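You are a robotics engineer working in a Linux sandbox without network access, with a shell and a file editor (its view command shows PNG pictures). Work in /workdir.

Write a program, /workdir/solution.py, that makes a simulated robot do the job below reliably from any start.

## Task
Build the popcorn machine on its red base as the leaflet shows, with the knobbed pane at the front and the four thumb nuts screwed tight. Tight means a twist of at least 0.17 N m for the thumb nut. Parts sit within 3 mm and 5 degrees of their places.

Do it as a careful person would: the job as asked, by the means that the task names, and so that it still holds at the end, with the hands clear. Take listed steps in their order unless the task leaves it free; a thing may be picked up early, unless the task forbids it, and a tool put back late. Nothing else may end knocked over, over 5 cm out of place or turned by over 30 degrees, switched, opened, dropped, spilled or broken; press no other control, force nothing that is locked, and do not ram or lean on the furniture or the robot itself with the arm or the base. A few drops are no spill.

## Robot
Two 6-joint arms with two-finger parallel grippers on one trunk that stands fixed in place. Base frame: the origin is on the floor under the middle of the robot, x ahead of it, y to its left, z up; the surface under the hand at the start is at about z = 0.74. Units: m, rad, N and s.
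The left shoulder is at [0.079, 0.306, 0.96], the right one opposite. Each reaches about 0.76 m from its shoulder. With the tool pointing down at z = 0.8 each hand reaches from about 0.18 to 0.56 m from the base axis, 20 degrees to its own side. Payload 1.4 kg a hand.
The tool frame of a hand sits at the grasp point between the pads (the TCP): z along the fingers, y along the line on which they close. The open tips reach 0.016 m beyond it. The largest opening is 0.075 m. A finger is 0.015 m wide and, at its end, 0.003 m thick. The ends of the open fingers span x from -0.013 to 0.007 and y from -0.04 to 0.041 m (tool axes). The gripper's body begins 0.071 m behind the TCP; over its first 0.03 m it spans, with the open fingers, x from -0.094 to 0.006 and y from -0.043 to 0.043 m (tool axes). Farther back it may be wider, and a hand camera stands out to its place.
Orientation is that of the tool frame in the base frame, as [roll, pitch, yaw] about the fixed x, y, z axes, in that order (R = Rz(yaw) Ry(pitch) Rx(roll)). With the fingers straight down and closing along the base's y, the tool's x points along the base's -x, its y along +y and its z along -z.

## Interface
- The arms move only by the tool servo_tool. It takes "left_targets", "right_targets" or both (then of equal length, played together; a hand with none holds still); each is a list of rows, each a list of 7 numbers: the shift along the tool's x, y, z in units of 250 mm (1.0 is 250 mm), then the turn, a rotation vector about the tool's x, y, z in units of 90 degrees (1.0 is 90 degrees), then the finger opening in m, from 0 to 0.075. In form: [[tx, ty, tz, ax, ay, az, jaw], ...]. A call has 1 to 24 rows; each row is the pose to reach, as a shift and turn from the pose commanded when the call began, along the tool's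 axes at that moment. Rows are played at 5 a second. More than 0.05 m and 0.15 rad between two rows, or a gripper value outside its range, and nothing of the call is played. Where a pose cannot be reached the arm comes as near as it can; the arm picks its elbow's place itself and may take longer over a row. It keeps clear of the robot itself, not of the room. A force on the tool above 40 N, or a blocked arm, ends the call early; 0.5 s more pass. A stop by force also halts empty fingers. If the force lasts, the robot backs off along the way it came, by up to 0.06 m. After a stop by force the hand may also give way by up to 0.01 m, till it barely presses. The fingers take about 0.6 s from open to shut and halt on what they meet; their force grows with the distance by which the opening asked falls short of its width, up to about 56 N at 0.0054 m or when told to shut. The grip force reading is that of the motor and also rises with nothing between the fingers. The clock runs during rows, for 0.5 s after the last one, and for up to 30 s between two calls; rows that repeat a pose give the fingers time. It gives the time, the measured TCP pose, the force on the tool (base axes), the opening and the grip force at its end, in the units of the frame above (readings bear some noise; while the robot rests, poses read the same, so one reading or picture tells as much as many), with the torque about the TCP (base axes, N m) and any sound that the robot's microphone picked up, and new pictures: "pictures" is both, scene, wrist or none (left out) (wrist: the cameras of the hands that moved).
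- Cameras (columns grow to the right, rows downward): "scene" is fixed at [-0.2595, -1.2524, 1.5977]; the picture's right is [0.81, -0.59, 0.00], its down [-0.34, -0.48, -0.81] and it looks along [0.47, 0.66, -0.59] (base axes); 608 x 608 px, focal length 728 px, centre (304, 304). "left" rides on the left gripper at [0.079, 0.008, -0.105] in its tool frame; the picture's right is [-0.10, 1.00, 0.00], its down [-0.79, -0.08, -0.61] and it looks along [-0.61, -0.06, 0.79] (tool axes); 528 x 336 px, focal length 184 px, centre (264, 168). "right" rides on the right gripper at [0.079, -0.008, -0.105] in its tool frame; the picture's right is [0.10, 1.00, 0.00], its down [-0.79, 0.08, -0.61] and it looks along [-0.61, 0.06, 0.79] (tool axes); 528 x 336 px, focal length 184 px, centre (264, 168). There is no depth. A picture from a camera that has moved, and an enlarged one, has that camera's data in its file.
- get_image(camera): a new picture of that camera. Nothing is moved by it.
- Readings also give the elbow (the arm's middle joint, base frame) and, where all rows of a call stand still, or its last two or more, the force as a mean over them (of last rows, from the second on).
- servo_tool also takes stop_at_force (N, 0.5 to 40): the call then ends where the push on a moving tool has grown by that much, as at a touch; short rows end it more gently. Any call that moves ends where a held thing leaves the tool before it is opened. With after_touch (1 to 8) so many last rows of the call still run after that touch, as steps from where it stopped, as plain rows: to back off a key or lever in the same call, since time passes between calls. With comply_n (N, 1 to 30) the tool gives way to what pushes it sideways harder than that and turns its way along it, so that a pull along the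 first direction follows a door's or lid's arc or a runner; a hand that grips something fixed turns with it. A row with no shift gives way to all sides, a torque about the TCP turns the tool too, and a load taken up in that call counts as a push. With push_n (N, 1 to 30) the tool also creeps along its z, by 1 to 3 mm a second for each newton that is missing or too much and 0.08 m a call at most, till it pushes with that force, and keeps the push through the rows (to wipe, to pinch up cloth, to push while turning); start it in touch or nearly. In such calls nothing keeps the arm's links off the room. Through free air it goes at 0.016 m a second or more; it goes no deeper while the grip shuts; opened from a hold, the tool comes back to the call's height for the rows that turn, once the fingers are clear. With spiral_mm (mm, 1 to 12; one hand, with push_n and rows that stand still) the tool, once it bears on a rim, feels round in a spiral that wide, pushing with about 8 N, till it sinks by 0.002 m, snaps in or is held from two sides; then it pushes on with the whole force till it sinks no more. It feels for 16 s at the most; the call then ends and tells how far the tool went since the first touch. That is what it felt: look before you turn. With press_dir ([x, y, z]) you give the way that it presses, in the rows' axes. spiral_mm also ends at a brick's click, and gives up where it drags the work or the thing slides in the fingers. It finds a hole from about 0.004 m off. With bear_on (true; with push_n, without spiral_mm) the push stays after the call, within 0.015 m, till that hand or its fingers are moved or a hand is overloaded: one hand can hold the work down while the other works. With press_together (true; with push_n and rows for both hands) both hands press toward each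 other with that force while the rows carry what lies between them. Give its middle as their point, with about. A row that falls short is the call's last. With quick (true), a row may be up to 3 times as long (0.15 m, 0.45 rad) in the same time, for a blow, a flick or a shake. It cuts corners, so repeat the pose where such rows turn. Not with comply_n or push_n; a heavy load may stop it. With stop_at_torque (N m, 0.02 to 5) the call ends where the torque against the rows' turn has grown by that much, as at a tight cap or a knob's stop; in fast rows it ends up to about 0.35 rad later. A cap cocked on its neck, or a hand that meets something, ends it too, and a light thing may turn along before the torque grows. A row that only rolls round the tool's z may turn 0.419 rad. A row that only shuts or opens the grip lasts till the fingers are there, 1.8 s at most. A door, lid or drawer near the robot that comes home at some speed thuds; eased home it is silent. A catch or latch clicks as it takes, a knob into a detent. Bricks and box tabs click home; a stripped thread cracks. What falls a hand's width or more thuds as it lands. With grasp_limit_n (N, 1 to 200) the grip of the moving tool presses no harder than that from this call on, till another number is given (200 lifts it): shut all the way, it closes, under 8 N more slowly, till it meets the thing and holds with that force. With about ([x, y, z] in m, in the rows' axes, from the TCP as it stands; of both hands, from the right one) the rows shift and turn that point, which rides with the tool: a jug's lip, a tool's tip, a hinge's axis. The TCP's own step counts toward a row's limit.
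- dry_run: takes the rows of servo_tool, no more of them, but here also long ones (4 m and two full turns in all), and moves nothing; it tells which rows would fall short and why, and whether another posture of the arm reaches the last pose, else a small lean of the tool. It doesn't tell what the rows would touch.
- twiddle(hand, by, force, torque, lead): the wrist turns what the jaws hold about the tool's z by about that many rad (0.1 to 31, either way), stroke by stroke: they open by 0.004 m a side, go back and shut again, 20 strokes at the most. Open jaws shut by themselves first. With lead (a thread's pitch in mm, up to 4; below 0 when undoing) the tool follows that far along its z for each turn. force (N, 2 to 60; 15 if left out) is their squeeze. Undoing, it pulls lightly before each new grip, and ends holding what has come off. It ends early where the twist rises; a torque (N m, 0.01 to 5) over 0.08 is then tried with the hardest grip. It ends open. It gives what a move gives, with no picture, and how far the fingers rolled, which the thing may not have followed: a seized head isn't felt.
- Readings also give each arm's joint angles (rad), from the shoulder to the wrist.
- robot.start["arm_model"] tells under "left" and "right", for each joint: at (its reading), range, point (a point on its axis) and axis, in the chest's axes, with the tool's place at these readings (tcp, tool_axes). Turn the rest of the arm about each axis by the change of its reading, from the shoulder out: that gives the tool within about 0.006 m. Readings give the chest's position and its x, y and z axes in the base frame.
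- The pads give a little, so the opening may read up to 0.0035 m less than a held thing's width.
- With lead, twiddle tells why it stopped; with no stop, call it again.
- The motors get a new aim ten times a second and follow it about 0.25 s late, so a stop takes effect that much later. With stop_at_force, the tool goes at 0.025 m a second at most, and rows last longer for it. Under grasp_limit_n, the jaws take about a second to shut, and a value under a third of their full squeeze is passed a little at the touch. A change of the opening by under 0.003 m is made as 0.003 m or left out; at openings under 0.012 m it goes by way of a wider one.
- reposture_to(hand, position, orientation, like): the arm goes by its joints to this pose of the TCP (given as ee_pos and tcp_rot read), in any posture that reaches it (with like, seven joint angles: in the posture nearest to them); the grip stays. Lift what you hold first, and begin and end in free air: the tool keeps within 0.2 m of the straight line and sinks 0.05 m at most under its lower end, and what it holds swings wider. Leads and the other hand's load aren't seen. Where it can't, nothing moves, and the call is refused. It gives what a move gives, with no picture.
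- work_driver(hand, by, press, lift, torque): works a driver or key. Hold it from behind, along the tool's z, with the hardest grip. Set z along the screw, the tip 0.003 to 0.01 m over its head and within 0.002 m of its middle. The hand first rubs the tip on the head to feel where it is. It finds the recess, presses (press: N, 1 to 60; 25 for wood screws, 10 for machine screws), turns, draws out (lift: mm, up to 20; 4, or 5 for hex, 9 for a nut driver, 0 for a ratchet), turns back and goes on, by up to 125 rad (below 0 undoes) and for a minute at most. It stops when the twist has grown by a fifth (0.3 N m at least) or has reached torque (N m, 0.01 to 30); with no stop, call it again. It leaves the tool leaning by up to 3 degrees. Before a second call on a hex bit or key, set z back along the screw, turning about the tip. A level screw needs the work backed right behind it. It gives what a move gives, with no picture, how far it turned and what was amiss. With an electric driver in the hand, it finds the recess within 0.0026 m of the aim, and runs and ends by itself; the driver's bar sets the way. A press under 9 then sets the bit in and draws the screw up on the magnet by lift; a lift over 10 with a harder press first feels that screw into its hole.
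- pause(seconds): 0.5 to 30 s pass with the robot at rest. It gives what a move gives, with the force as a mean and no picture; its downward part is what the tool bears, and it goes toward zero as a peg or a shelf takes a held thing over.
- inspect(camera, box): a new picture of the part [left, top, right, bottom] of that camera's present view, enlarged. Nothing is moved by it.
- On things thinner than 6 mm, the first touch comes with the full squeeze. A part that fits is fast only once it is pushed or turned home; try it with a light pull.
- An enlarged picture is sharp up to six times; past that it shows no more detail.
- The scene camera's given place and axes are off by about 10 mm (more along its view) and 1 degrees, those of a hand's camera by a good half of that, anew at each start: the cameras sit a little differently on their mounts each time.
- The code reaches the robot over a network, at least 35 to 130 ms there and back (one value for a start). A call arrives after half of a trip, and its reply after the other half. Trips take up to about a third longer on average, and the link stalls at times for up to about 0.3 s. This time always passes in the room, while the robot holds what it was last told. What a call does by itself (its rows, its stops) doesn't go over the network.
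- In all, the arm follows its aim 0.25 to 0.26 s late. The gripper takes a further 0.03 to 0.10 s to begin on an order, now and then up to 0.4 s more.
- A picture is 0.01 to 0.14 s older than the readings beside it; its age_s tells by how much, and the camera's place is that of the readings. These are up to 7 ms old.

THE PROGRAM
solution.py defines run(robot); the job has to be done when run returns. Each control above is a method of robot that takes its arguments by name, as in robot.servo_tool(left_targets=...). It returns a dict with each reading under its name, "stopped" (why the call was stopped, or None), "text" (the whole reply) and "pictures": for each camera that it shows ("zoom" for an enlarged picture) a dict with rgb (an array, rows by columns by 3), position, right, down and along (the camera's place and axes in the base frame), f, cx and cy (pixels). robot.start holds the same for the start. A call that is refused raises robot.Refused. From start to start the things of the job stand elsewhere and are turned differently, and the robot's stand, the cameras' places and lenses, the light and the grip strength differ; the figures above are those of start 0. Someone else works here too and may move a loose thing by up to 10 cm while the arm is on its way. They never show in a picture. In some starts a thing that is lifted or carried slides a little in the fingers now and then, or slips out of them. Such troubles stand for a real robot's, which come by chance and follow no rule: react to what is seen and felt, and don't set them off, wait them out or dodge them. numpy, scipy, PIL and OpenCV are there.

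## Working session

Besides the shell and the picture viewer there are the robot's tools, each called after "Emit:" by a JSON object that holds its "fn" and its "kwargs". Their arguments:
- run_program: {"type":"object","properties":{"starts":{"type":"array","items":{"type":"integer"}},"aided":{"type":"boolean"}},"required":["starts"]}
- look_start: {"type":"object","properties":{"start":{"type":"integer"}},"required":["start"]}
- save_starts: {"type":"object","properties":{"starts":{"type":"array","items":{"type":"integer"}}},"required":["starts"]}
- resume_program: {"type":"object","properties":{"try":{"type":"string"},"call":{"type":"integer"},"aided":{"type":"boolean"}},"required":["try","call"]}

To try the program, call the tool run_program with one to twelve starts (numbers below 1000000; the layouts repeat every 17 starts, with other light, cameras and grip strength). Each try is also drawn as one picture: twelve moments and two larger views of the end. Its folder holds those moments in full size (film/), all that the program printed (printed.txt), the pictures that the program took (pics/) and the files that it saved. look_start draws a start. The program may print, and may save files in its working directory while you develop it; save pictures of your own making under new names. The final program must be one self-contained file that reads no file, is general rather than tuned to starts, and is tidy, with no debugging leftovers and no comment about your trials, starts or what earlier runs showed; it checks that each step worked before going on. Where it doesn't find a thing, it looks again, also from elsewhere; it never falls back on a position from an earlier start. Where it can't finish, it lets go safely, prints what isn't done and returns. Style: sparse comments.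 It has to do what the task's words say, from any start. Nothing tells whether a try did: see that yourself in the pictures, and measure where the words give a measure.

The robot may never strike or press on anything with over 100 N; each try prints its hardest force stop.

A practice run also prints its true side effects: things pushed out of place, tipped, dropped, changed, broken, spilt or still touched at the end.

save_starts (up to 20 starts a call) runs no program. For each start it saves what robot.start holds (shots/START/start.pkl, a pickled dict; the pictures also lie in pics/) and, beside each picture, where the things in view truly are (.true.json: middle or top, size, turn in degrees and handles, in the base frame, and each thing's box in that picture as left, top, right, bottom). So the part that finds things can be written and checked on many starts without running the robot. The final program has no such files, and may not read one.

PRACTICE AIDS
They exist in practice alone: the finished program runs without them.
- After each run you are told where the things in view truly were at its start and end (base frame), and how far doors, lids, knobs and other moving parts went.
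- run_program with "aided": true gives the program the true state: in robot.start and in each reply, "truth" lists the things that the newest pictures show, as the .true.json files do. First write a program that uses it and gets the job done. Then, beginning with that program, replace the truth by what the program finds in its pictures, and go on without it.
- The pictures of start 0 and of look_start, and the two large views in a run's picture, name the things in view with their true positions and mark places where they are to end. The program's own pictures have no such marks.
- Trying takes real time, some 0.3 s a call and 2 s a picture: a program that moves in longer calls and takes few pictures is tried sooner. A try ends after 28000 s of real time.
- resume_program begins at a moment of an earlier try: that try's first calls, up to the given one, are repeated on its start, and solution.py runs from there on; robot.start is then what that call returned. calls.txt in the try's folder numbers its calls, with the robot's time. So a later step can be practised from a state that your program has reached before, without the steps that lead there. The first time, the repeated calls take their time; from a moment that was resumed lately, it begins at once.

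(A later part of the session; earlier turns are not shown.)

View /workdir/tmp/m0.png

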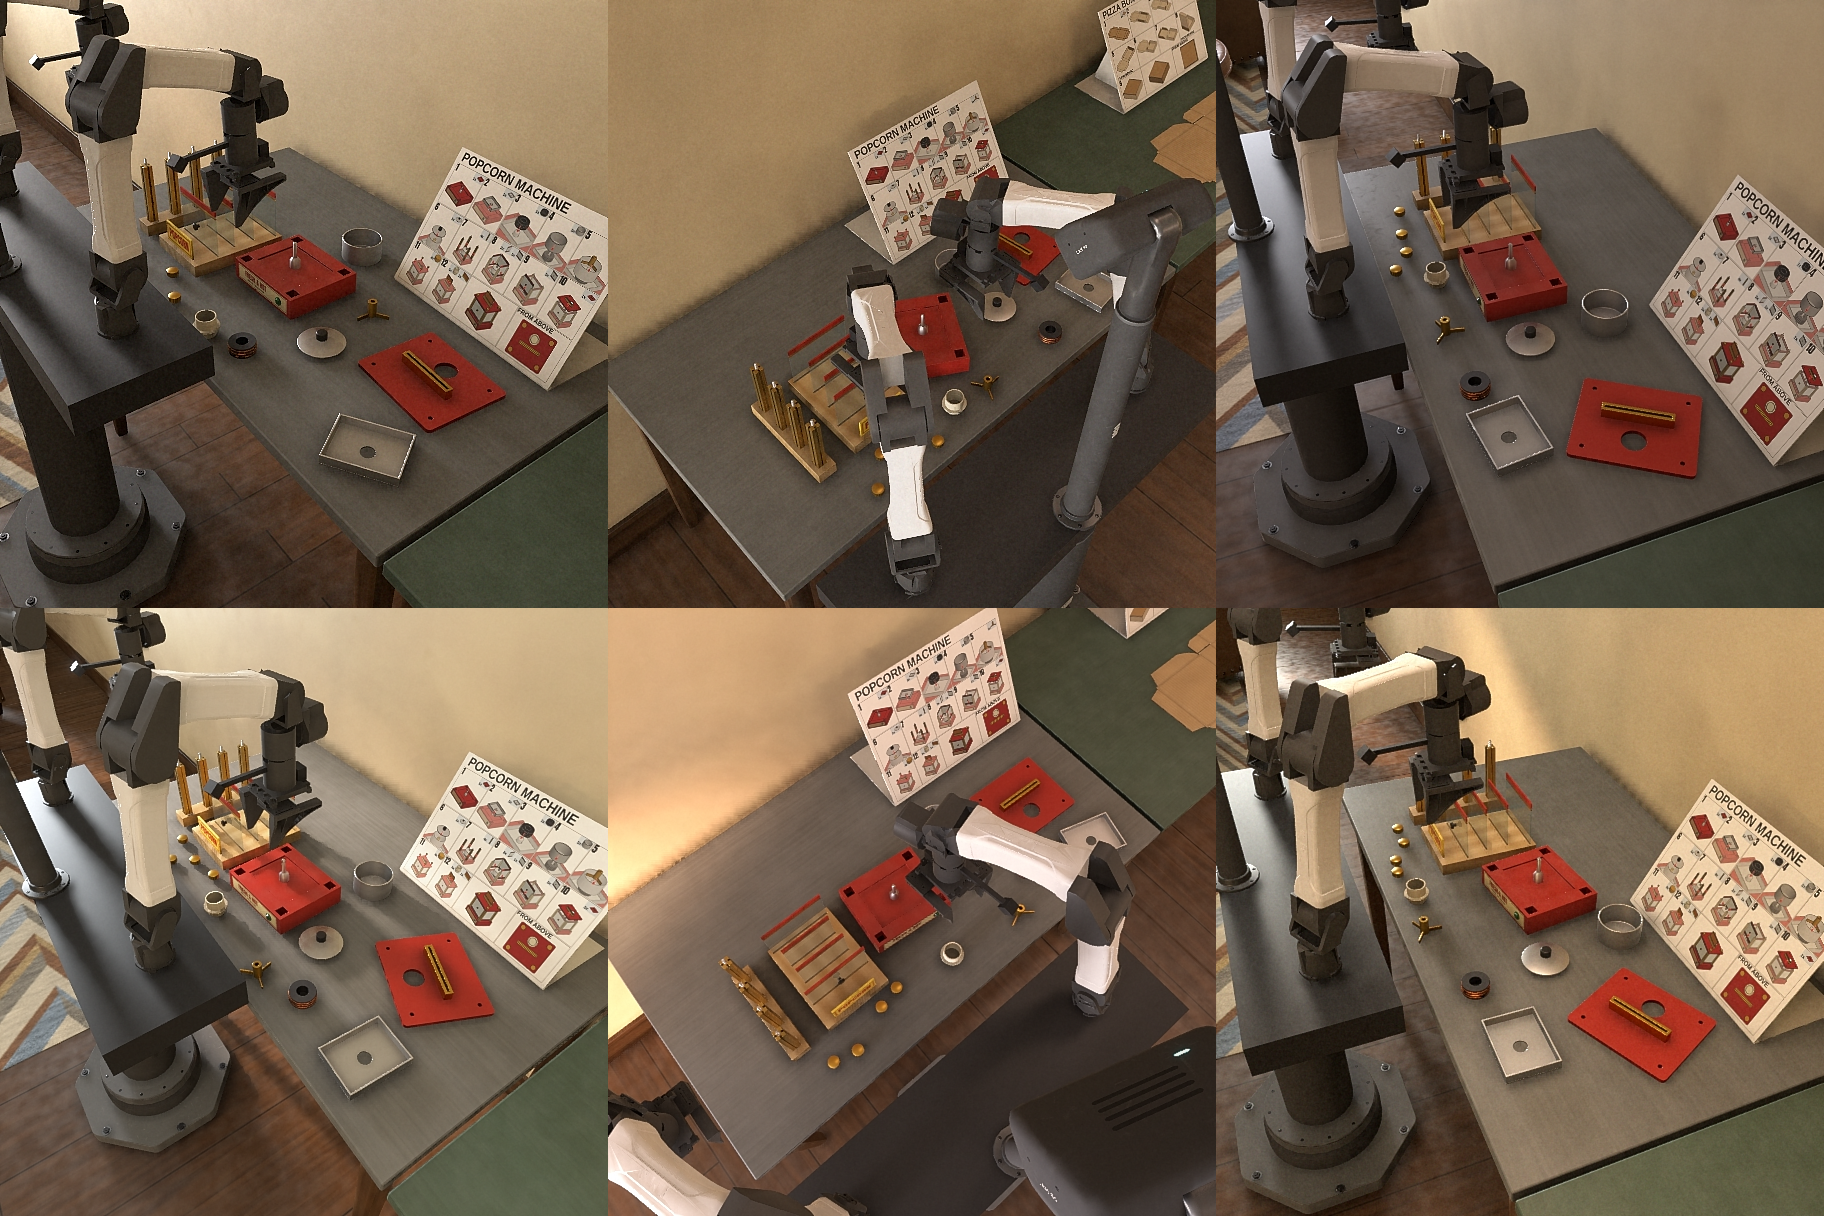

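View /workdir/tmp/m1.png

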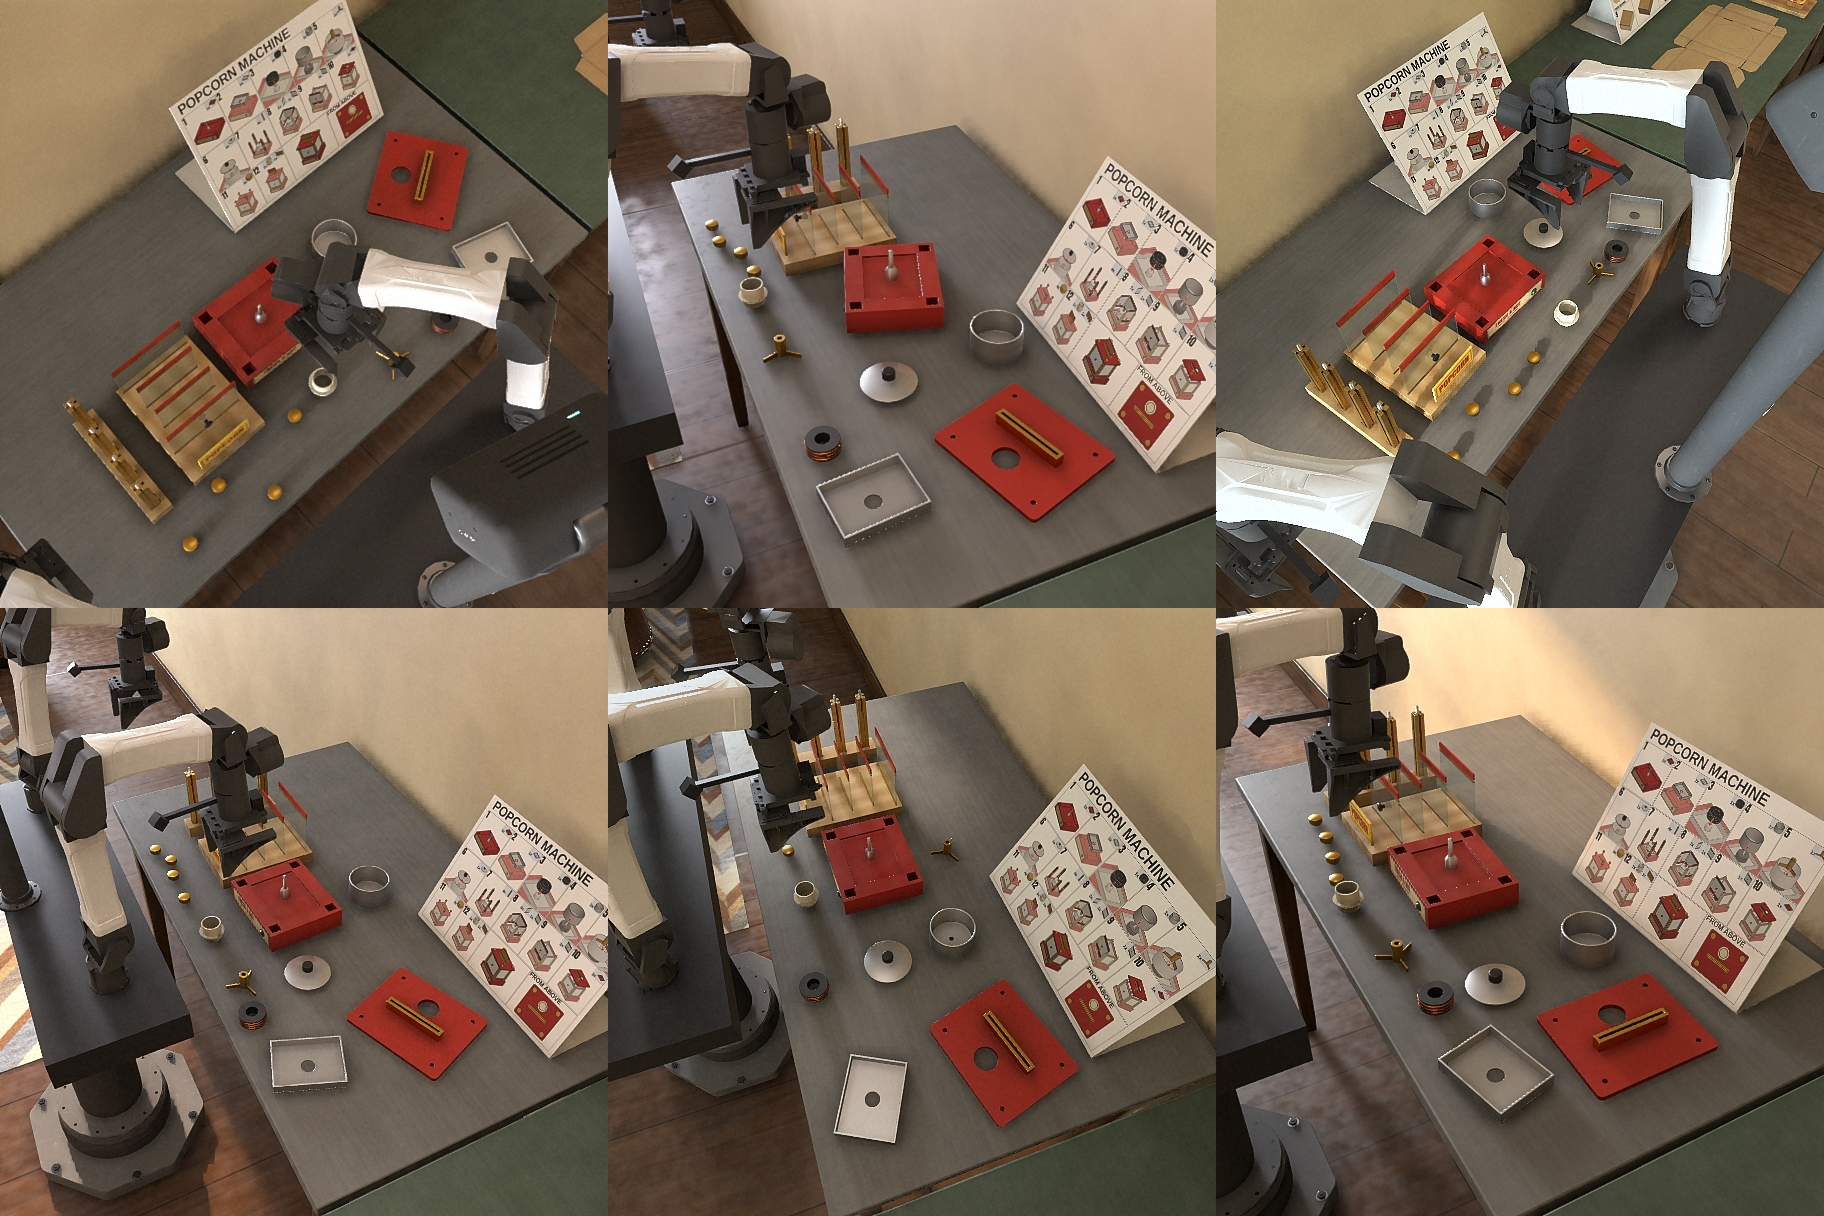

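View /workdir/tmp/m2.png

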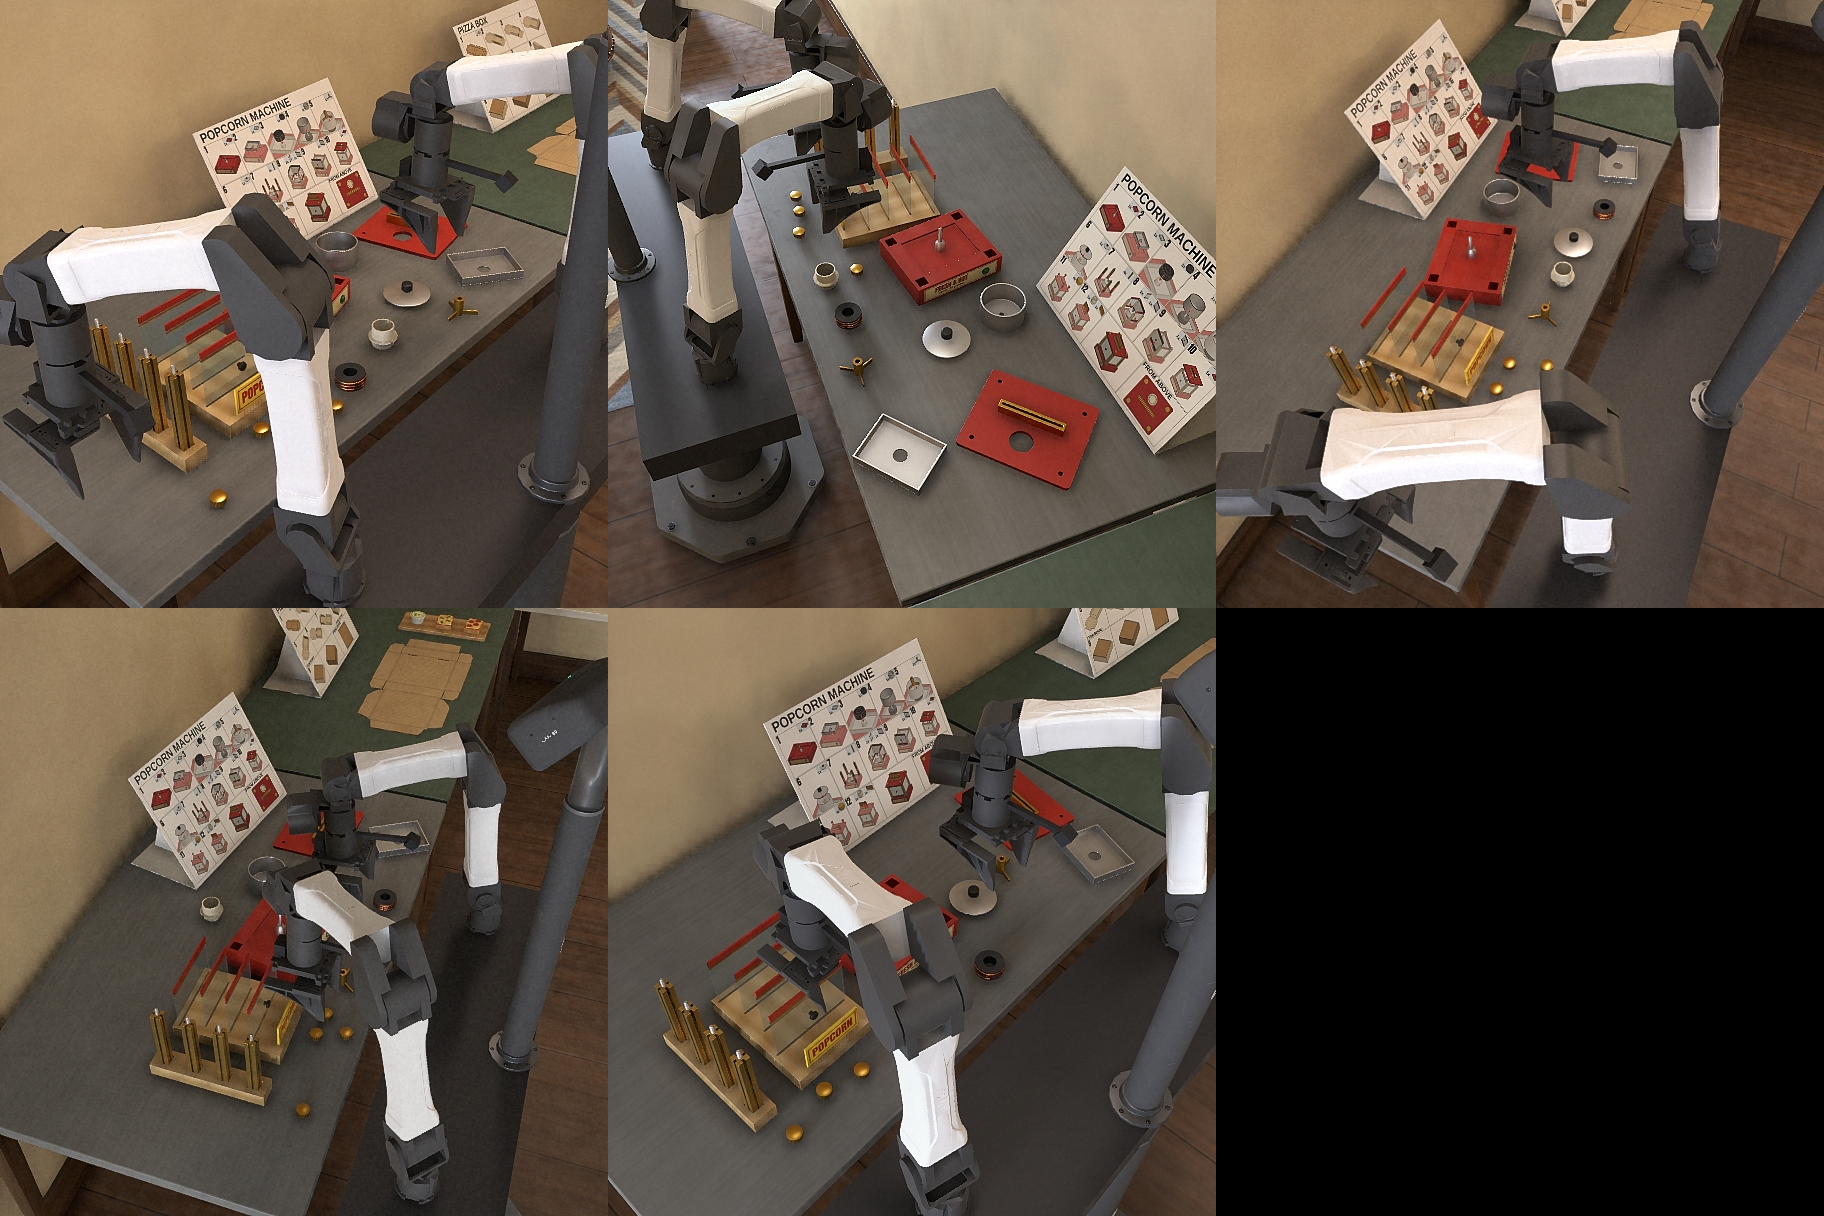

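```bash
cd /workdir; python3 -c "
import json,pickle,numpy as np
names=set()
for i in range(17):
    th={}
    for c in ['scene','left','right']:
        for t in json.load(open(f'shots/{i}/pics/000_{c}.true.json'))['things']:
            th[(t['name'],tuple(t['centre']))]=t
            names.add((t['name'],tuple(t['size']),tuple(t.keys())))
    s=pickle.load(open(f'shots/{i}/start.pkl','rb'))
    print(i,'cam',s['pictures']['scene']['position'],s['pictures']['scene']['f'],s['pictures']['right']['f'],s['right_ee_pos'],s['left_ee_pos'],s['chest position'])
    short={'popcorn machine base':'base','steel pan':'pan','heater ring':'heat','popping pot':'pot','brass stirrer':'stir','popping pot lid':'lid','corner post':'post','wide pane':'wide','narrow pane':'nar','serving pane':'serv','machine roof':'roof','popcorn sign':'sign'}
    print('   ',' '.join('%s(%d,%d,%d)'%(short.get(k[0],k[0]),k[1][0]*1000,k[1][1]*1000,t['yaw']) for k,t in sorted(th.items())))
for n in sorted(names): print(n[:2], len(n[2]))
"
```

```text
0 cam [-0.2595 -1.2524  1.5977] 728.0 183.7 [0.3056, -0.2484, 0.9761] [0.3051, 0.3877, 0.9736] [-0.0001, 0.0002, 0.9601]
    stir(539,-409,-62) post(340,155,-90) post(400,155,-90) post(460,155,-90) post(520,155,-90) heat(269,-346,-139) roof(492,-610,-95) nar(430,0,-90) nar(480,0,-90) base(471,-227,-89) sign(330,0,-90) pot(661,-219,-75) lid(398,-419,-101) serv(374,0,-90) pan(291,-678,122) wide(530,0,-90)
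1 cam [-0.3873  0.6946  2.2455] 835.2 183.7 [0.3027, -0.1398, 1.0177] [0.3083, 0.125, 0.9774] [0.0001, 0.0001, 0.9598]
    stir(299,-143,-88) post(390,255,-90) post(450,255,-90) post(510,255,-90) post(570,255,-90) heat(303,-344,-150) roof(552,-490,-174) nar(480,100,-90) nar(530,100,-90) base(485,-112,149) sign(380,100,-90) pot(589,-314,-160) lid(442,-314,-61) serv(424,100,-90) pan(335,-521,7) wide(580,100,-90)
2 cam [ 0.0359 -1.3657  1.6913] 756.1 183.7 [0.3025, -0.2527, 0.9759] [0.3018, 0.3922, 0.9743] [0.0001, -0.0001, 0.96]
    stir(255,-311,-132) post(340,155,-90) post(400,155,-90) post(460,155,-90) post(520,155,-90) heat(267,-468,-114) roof(491,-642,146) nar(430,0,-90) nar(480,0,-90) base(422,-211,-91) sign(330,0,-90) pot(552,-384,-71) lid(401,-384,-96) serv(374,0,-90) pan(286,-591,-84) wide(530,0,-90)
3 cam [-0.0421 -0.9126  1.5361] 505.6 183.7 [0.3193, -0.2328, 0.9762] [0.2978, 0.4051, 0.9732] [-0.0, 0.0001, 0.9599]
    stir(234,-349,13) post(340,205,-90) post(400,205,-90) post(460,205,-90) post(520,205,-90) heat(268,-445,-123) roof(502,-547,65) nar(430,50,-90) nar(480,50,-90) base(391,-186,-86) sign(330,50,-90) pot(573,-282,-110) lid(375,-355,-90) serv(374,50,-90) pan(285,-609,-4) wide(530,50,-90)
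4 cam [0.1032 0.108  1.9451] 560.7 183.7 [0.3385, -0.2028, 0.9763] [0.2933, 0.4158, 0.9739] [-0.0001, 0.0002, 0.96]
    stir(310,-366,-7) post(390,205,-90) post(450,205,-90) post(510,205,-90) post(570,205,-90) heat(371,-458,147) roof(512,-578,88) nar(480,50,-90) nar(530,50,-90) base(503,-163,-96) sign(380,50,-90) pot(591,-363,174) lid(448,-352,-86) serv(424,50,-90) pan(323,-629,-106) wide(580,50,-90)
5 cam [ 0.0184 -1.2042  1.6929] 717.2 183.7 [0.2984, -0.1468, 1.0281] [0.2654, 0.4599, 1.0251] [-0.0, -0.0001, 0.9601]
    stir(285,-148,-4) post(390,255,-90) post(450,255,-90) post(510,255,-90) post(570,255,-90) heat(318,-335,104) roof(562,-518,-64) nar(480,100,-90) nar(530,100,-90) base(529,-129,-83) sign(380,100,-90) pot(635,-299,-178) lid(468,-312,-93) serv(424,100,-90) pan(342,-491,-92) wide(580,100,-90)
6 cam [0.0275 0.2354 2.2152] 831.2 183.7 [0.3077, -0.1258, 0.9764] [0.2756, 0.4451, 1.0169] [0.0001, 0.0002, 0.96]
    stir(297,-248,-103) post(390,255,-90) post(450,255,-90) post(510,255,-90) post(570,255,-90) heat(292,-371,-111) roof(547,-558,-57) nar(480,100,-90) nar(530,100,-90) base(515,-104,-92) sign(380,100,-90) pot(547,-319,93) lid(427,-282,-74) serv(424,100,-90) pan(324,-539,-106) wide(580,100,-90)
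7 cam [ 0.16   -1.3065  1.6656] 835.2 183.7 [0.3361, -0.2064, 0.9761] [0.2811, 0.4371, 0.9741] [0.0001, 0.0001, 0.9598]
    stir(353,-232,79) post(440,205,-90) post(500,205,-90) post(560,205,-90) post(620,205,-90) heat(351,-470,-53) roof(618,-587,108) nar(530,50,-90) nar(580,50,-90) base(574,-171,-108) sign(430,50,-90) pot(685,-371,-122) lid(488,-381,-95) serv(474,50,-90) pan(383,-592,5) wide(630,50,-90)
8 cam [0.0135 0.3849 1.7279] 556.0 183.7 [0.3498, -0.2661, 0.9765] [0.2934, 0.4159, 0.9735] [0.0001, 0.0001, 0.9601]
    stir(297,-337,87) post(390,205,-90) post(450,205,-90) post(510,205,-90) post(570,205,-90) heat(293,-421,-131) roof(521,-605,77) nar(480,50,-90) nar(530,50,-90) base(461,-157,-95) sign(380,50,-90) pot(621,-370,-101) lid(460,-372,-64) serv(424,50,-90) pan(316,-551,26) wide(580,50,-90)
9 cam [ 0.0235 -1.2035  1.8031] 722.1 183.7 [0.3014, -0.2501, 1.0116] [0.2909, 0.4186, 0.9753] [0.0001, 0.0, 0.9599]
    stir(307,-312,45) post(390,205,-90) post(450,205,-90) post(510,205,-90) post(570,205,-90) heat(284,-401,-80) roof(556,-542,-69) nar(480,50,-90) nar(530,50,-90) base(460,-162,-87) sign(380,50,-90) pot(651,-191,141) lid(425,-346,-90) serv(424,50,-90) pan(330,-543,-21) wide(580,50,-90)
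10 cam [ 0.3261 -0.8297  1.6496] 527.6 183.7 [0.2954, -0.1558, 0.9758] [0.3086, 0.1243, 0.9766] [0.0, 0.0, 0.96]
    stir(653,-116,52) post(390,255,-90) post(450,255,-90) post(510,255,-90) post(570,255,-90) heat(296,-354,156) roof(577,-572,104) nar(480,100,-90) nar(530,100,-90) base(474,-117,-91) sign(380,100,-90) pot(575,-336,-34) lid(441,-345,-83) serv(424,100,-90) pan(339,-581,-117) wide(580,100,-90)
11 cam [ 0.0214 -1.1961  1.6128] 835.2 183.7 [0.2995, -0.149, 1.0128] [0.2713, 0.4494, 0.9748] [0.0001, 0.0, 0.9599]
    stir(359,-250,-88) post(440,255,-90) post(500,255,-90) post(560,255,-90) post(620,255,-90) heat(369,-360,92) roof(584,-548,0) nar(530,100,-90) nar(580,100,-90) base(514,-107,-93) sign(430,100,-90) pot(635,-365,-20) lid(464,-371,84) serv(474,100,-90) pan(381,-529,104) wide(630,100,-90)
12 cam [-0.3509  0.7641  1.6439] 835.2 183.7 [0.2975, -0.2586, 0.976] [0.291, 0.4154, 0.9749] [0.0001, -0.0002, 0.9599]
    stir(348,-388,-27) post(440,205,-90) post(500,205,-90) post(560,205,-90) post(620,205,-90) heat(366,-96,161) roof(600,-586,10) nar(530,50,-90) nar(580,50,-90) base(577,-175,-75) sign(430,50,-90) pot(642,-387,-58) lid(450,-371,-91) serv(474,50,-90) pan(387,-547,-127) wide(630,50,-90)
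13 cam [ 0.1274 -1.1018  1.8576] 748.1 183.7 [0.3009, -0.1427, 1.0009] [0.3143, 0.1075, 0.9779] [-0.0001, 0.0001, 0.96]
    stir(307,-302,28) post(390,255,-90) post(450,255,-90) post(510,255,-90) post(570,255,-90) heat(320,-176,-118) roof(540,-525,133) nar(480,100,-90) nar(530,100,-90) base(544,-102,9) sign(380,100,-90) pot(605,-274,96) lid(479,-295,-94) serv(424,100,-90) pan(312,-499,-50) wide(580,100,-90)
14 cam [0.0887 0.5002 1.7065] 549.5 183.7 [0.3559, -0.2509, 0.9762] [0.2857, 0.432, 1.0013] [-0.0, -0.0003, 0.96]
    stir(317,-126,-84) post(390,205,-90) post(450,205,-90) post(510,205,-90) post(570,205,-90) heat(309,-462,-2) roof(541,-587,-165) nar(480,50,-90) nar(530,50,-90) base(514,-173,-75) sign(380,50,-90) pot(547,-381,-88) lid(339,-335,-86) serv(424,50,-90) pan(334,-637,-73) wide(580,50,-90)
15 cam [0.0256 0.9393 2.0557] 835.2 183.7 [0.2836, -0.1759, 0.9975] [0.2669, 0.0675, 0.9774] [0.0, 0.0, 0.96]
    stir(312,-162,-98) post(390,155,-90) post(450,155,-90) post(510,155,-90) post(570,155,-90) heat(289,-413,112) roof(512,-616,-92) nar(480,0,-90) nar(530,0,-90) base(467,-210,-98) sign(380,0,-90) pot(569,-392,-72) lid(427,-428,-56) serv(424,0,-90) pan(313,-636,-149) wide(580,0,-90)
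16 cam [-0.1682  0.6209  1.8621] 781.9 183.7 [0.3077, -0.1266, 0.9763] [0.3331, 0.21, 0.9759] [-0.0, 0.0001, 0.9601]
    stir(446,-325,-82) post(390,355,-90) post(450,355,-90) post(510,355,-90) post(570,355,-90) heat(305,-109,-96) roof(541,-481,-13) nar(480,200,-90) nar(530,200,-90) base(477,-30,-90) sign(380,200,-90) pot(649,10,24) lid(434,-218,-84) serv(424,200,-90) pan(330,-478,-21) wide(580,200,-90)
('brass stirrer', (0.055, 0.064, 0.034)) 6
('brass stirrer', (0.055, 0.064, 0.034)) 7
('corner post', (0.02, 0.02, 0.174)) 6
('corner post', (0.02, 0.02, 0.174)) 7
('heater ring', (0.052, 0.052, 0.022)) 6
('heater ring', (0.052, 0.052, 0.022)) 7
('machine roof', (0.202, 0.172, 0.028)) 6
('machine roof', (0.202, 0.172, 0.028)) 7
('narrow pane', (0.118, 0.003, 0.129)) 6
('narrow pane', (0.118, 0.003, 0.129)) 7
('popcorn machine base', (0.196, 0.172, 0.104)) 7
('popcorn sign', (0.11, 0.004, 0.062)) 7
('popping pot', (0.088, 0.088, 0.048)) 6
('popping pot', (0.088, 0.088, 0.048)) 7
('popping pot lid', (0.092, 0.092, 0.031)) 6
('popping pot lid', (0.092, 0.092, 0.031)) 7
('serving pane', (0.148, 0.015, 0.129)) 6
('serving pane', (0.148, 0.015, 0.129)) 7
('steel pan', (0.128, 0.098, 0.02)) 6
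('steel pan', (0.128, 0.098, 0.02)) 7
('wide pane', (0.148, 0.003, 0.129)) 6
('wide pane', (0.148, 0.003, 0.129)) 7
```

```bash
cd /workdir; cat > solution.py <<'EOF'
import numpy as np, cv2
def run(robot):
    print({k:v for k,v in robot.start.items() if k not in('pictures','text','arm_model')})
    def z(n,box):
        r=robot.inspect(camera='scene',box=box)
        p=r['pictures']['zoom']
        print(n,{k:(v if k!='rgb' else v.shape) for k,v in p.items()}, r['text'][:300], r.get('time'))
        cv2.imwrite(n+'.png',p['rgb'][:,:,::-1])
    z('leaf',[165,5,395,235])
    for i,(x,y) in enumerate([(185,70),(250,35),(290,10),(200,130),(260,100),(300,65)]):
        z('leaf%d'%i,[x,y,x+100,y+100])
    z('base',[185,255,315,385])
    z('rack',[105,320,275,490])
    z('posts',[55,390,185,520])
    z('roof',[360,125,475,240])
    z('nuts',[170,460,290,570])
    z('cup',[290,330,410,410])
EOF
```

```text
(no output)
```

Emit:
{"fn": "run_program", "kwargs": {"starts": [6], "aided": true}}

```text
start 6: the program ran to its end; ended at 2 s after 13 calls; force stops 0; side effects: none; picture: runs/002_start6/film.png
truly, at the start (base frame, m): popcorn machine base middle [0.515, -0.104, 0.792], turned -92.0 degrees; steel pan middle [0.324, -0.539, 0.75], turned -106.0 degrees; heater ring middle [0.292, -0.371, 0.751], turned -111.0 degrees; popping pot middle [0.547, -0.319, 0.764], turned 93.0 degrees; brass stirrer middle [0.297, -0.248, 0.757], turned -103.0 degrees; popping pot lid middle [0.427, -0.282, 0.755], turned -74.0 degrees; corner post middle [0.39, 0.255, 0.833], turned -90.0 degrees; corner post middle [0.45, 0.255, 0.833], turned -90.0 degrees; corner post middle [0.51, 0.255, 0.833], turned -90.0 degrees; corner post middle [0.57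, 0.255, 0.833], turned -90.0 degrees; wide pane middle [0.58, 0.1, 0.809], turned -90.0 degrees; narrow pane middle [0.53, 0.1, 0.809], turned -90.0 degrees; narrow pane middle [0.48, 0.1, 0.809], turned -90.0 degrees; serving pane middle [0.424, 0.1, 0.809], turned -90.0 degrees; machine roof middle [0.547, -0.558, 0.754], turned -57.0 degrees; popcorn sign middle [0.38, 0.1, 0.784], turned -90.0 degrees
truly, at the end (base frame, m): popcorn machine base middle [0.515, -0.104, 0.792], turned -92.0 degrees; steel pan middle [0.324, -0.539, 0.75], turned -106.0 degrees; heater ring middle [0.292, -0.371, 0.751], turned -111.0 degrees; popping pot middle [0.547, -0.319, 0.764], turned 93.0 degrees; brass stirrer middle [0.297, -0.248, 0.757], turned -103.0 degrees; popping pot lid middle [0.427, -0.282, 0.755], turned -74.0 degrees; corner post middle [0.39, 0.255, 0.833], turned -90.0 degrees; corner post middle [0.45, 0.255, 0.833], turned -90.0 degrees; corner post middle [0.51, 0.255, 0.833], turned -90.0 degrees; corner post middle [0.57, 0.255, 0.833], turned -90.0 degrees; wide pane middle [0.58, 0.1, 0.809], turned -90.0 degrees; narrow pane middle [0.53, 0.1, 0.809], turned -90.0 degrees; narrow pane middle [0.48, 0.1, 0.809], turned -90.0 degrees; serving pane middle [0.424, 0.1, 0.809], turned -90.0 degrees; machine roof middle [0.547, -0.558, 0.754], turned -57.0 degrees; popcorn sign middle [0.38, 0.1, 0.784], turned -90.0 degrees
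sition': array([0.0275, 0.2354, 2.2152]), 'right': array([-0.6705, -0.7419,  0.    ]), 'down': array([-0.6822,  0.6167, -0.3928]), 'along': array([ 0.2914, -0.2634, -0.9196]), 'f': 5053.8, 'cx': 267.5, 'cy': 1240.3, 'age_s': 0.024, 'rgb': (608, 608, 3)} 6.08 times; it has an f, cx and cy of its own None
leaf5 {'position': array([0.0275, 0.2354, 2.2152]), 'right': array([-0.6705, -0.7419,  0.    ]), 'down': array([-0.6822,  0.6167, -0.3928]), 'along': array([ 0.2914, -0.2634, -0.9196]), 'f': 5053.8, 'cx': 24.3, 'cy': 1453.1, 'age_s': 0.021, 'rgb': (608, 608, 3)} 6.08 times; it has an f, cx and cy of its own None
base {'position': array([0.0275, 0.2354, 2.2152]), 'right': array([-0.6705, -0.7419,  0.    ]), 'down': array([-0.6822,  0.6167, -0.3928]), 'along': array([ 0.2914, -0.2634, -0.9196]), 'f': 3887.6, 'cx': 556.6, 'cy': 229.2, 'age_s': 0.028, 'rgb': (608, 608, 3)} 4.68 times; it has an f, cx and cy of its own None
rack {'position': array([0.0275, 0.2354, 2.2152]), 'right': array([-0.6705, -0.7419,  0.    ]), 'down': array([-0.6822,  0.6167, -0.3928]), 'along': array([ 0.2914, -0.2634, -0.9196]), 'f': 2972.8, 'cx': 711.7, 'cy': -57.2, 'age_s': 0.048, 'rgb': (608, 608, 3)} 3.58 times; it has an f, cx and cy of its own None
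posts {'position': array([0.0275, 0.2354, 2.2152]), 'right': array([-0.6705, -0.7419,  0.    ]), 'down': array([-0.6822,  0.6167, -0.3928]), 'along': array([ 0.2914, -0.2634, -0.9196]), 'f': 3887.6, 'cx': 1164.6, 'cy': -402.2, 'age_s': 0.035, 'rgb': (608, 608, 3)} 4.68 times; it has an f, cx and cy of its own None
roof {'position': array([0.0275, 0.2354, 2.2152]), 'right': array([-0.6705, -0.7419,  0.    ]), 'down': array([-0.6822,  0.6167, -0.3928]), 'along': array([ 0.2914, -0.2634, -0.9196]), 'f': 4394.6, 'cx': -296.1, 'cy': 946.4, 'age_s': 0.022, 'rgb': (608, 608, 3)} 5.29 times; it has an f, cx and cy of its own None
nuts {'position': array([0.0275, 0.2354, 2.2152]), 'right': array([-0.6705, -0.7419,  0.    ]), 'down': array([-0.6822,  0.6167, -0.3928]), 'along': array([ 0.2914, -0.2634, -0.9196]), 'f': 4211.5, 'cx': 678.9, 'cy': -765.1, 'age_s': 0.029, 'rgb': (608, 608, 3)} 5.07 times; it has an f, cx and cy of its own None
cup {'position': array([0.0275, 0.2354, 2.2152]), 'right': array([-0.6705, -0.7419,  0.    ]), 'down': array([-0.6822,  0.6167, -0.3928]), 'along': array([ 0.2914, -0.2634, -0.9196]), 'f': 4211.5, 'cx': 70.9, 'cy': -30.4, 'age_s': 0.016, 'rgb': (608, 608, 3)} 5.07 times; it has an f, cx and cy of its own None
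```

```bash
cd /workdir; ls -R runs/002_start6 | head -70; head -c 1500 runs/002_start6/printed.txt; cat runs/002_start6/calls.txt | head -5; cd runs/002_start6; python3 -c "
import cv2,numpy as np,glob
f=lambda n: cv2.imread(glob.glob('**/'+n+'.png',recursive=True)[0])
cv2.imwrite('/workdir/tmp/a.png',np.vstack([np.hstack([f('leaf%d'%i) for i in range(3)]),np.hstack([f('leaf%d'%i) for i in range(3,6)])]))
cv2.imwrite('/workdir/tmp/b.png',np.vstack([np.hstack([f(n) for n in ['base','rack','posts']]),np.hstack([f('roof'),f('leaf'),cv2.resize(f('nuts'),(608,608))])]))
"
```

```text
runs/002_start6:
base.png
calls.txt
cup.png
film
film.png
leaf.png
leaf0.png
leaf1.png
leaf2.png
leaf3.png
leaf4.png
leaf5.png
nuts.png
pics
posts.png
printed.txt
rack.png
roof.png
solution.py

runs/002_start6/film:
00_0s.png
01_0s.png
02_0s.png
03_0s.png
04_0s.png
05_0s.png
06_2s.png
07_2s.png
08_2s.png
09_2s.png
10_2s.png
11_2s.png

runs/002_start6/pics:
000_left.json
000_left.png
000_right.json
000_right.png
000_scene.json
000_scene.png
001_zoom.json
001_zoom.png
002_zoom.json
002_zoom.png
003_zoom.json
003_zoom.png
004_zoom.json
004_zoom.png
005_zoom.json
005_zoom.png
006_zoom.json
006_zoom.png
007_zoom.json
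007_zoom.png
008_zoom.json
008_zoom.png
009_zoom.json
009_zoom.png
010_zoom.json
010_zoom.png
011_zoom.json
011_zoom.png
012_zoom.json
012_zoom.png
013_zoom.json
013_zoom.png
{'stopped': None, 'time': 0.0, 'left_ee_pos': [0.2756, 0.4451, 1.0169], 'left_tcp_rot': [3.133, 0.008, -3.138], 'left_ft_force': [0.0, 1.1, 0.0], 'left_ft_torque': [0.03, -0.04, -0.01], 'left_finger_gap': 0.0751, 'left_grip_force': 0.0, 'left_joint angles': [-0.508, 0.096, 0.0, 1.58, 1.456, 1.574, -0.504], 'left_elbow': [0.0989, 0.322, 1.2229], 'right_ee_pos': [0.3077, -0.1258, 0.9764], 'right_tcp_rot': [3.132, -0.002, -3.136], 'right_ft_force': [-0.1, -0.3, 0.2], 'right_ft_torque': [-0.03, 0.0, 0.01], 'right_finger_gap': 0.0751, 'right_grip_force': 0.1, 'right_joint angles': [0.536, 0.257, 0.0, 1.55, 1.332, 1.562, 0.529], 'right_elbow': [0.135, -0.2559, 1.2151], 'chest position': [0.0001, 0.0002, 0.96], 'chest axes': [[1.0, 0.0, 0.0], [0.0, 1.0, 0.0], [0.0, 0.0, 1.0]], 'truth': [{'name': 'popcorn machine base', 'centre': [0.515, -0.104, 0.792], 'size': [0.196, 0.172, 0.104], 'yaw': -92.0, 'tilt': 0, 'foot_top_z': [0.74, 0.844]}, {'name': 'steel pan', 'centre': [0.324, -0.539, 0.75], 'size': [0.128, 0.098, 0.02], 'yaw': -106.0, 'tilt': 0, 'foot_top_z': [0.74, 0.76]}, {'name': 'heater ring', 'centre': [0.292, -0.371, 0.751], 'size': [0.052, 0.052, 0.022], 'yaw': -111.0, 'tilt': 0, 'foot_top_z': [0.74, 0.762]}, {'name': 'popping pot', 'centre': [0.547, -0.319, 0.764], 'size': [0.088, 0.088, 0.048], 'yaw': 93.0, 'tilt': 0, 'foot_top_z': [0.74, 0.788]}, {'name': 'brass stirrer', 'centre': [0.297, -0.248, 0.757], 'size': [0.055, 0.064, 0.034], 'yaw': -103.0, 'tilt': 0, 'foot_top_z1 0.1 s inspect
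2 0.2 s inspect
3 0.3 s inspect
4 0.5 s inspect
5 0.6 s inspect
```

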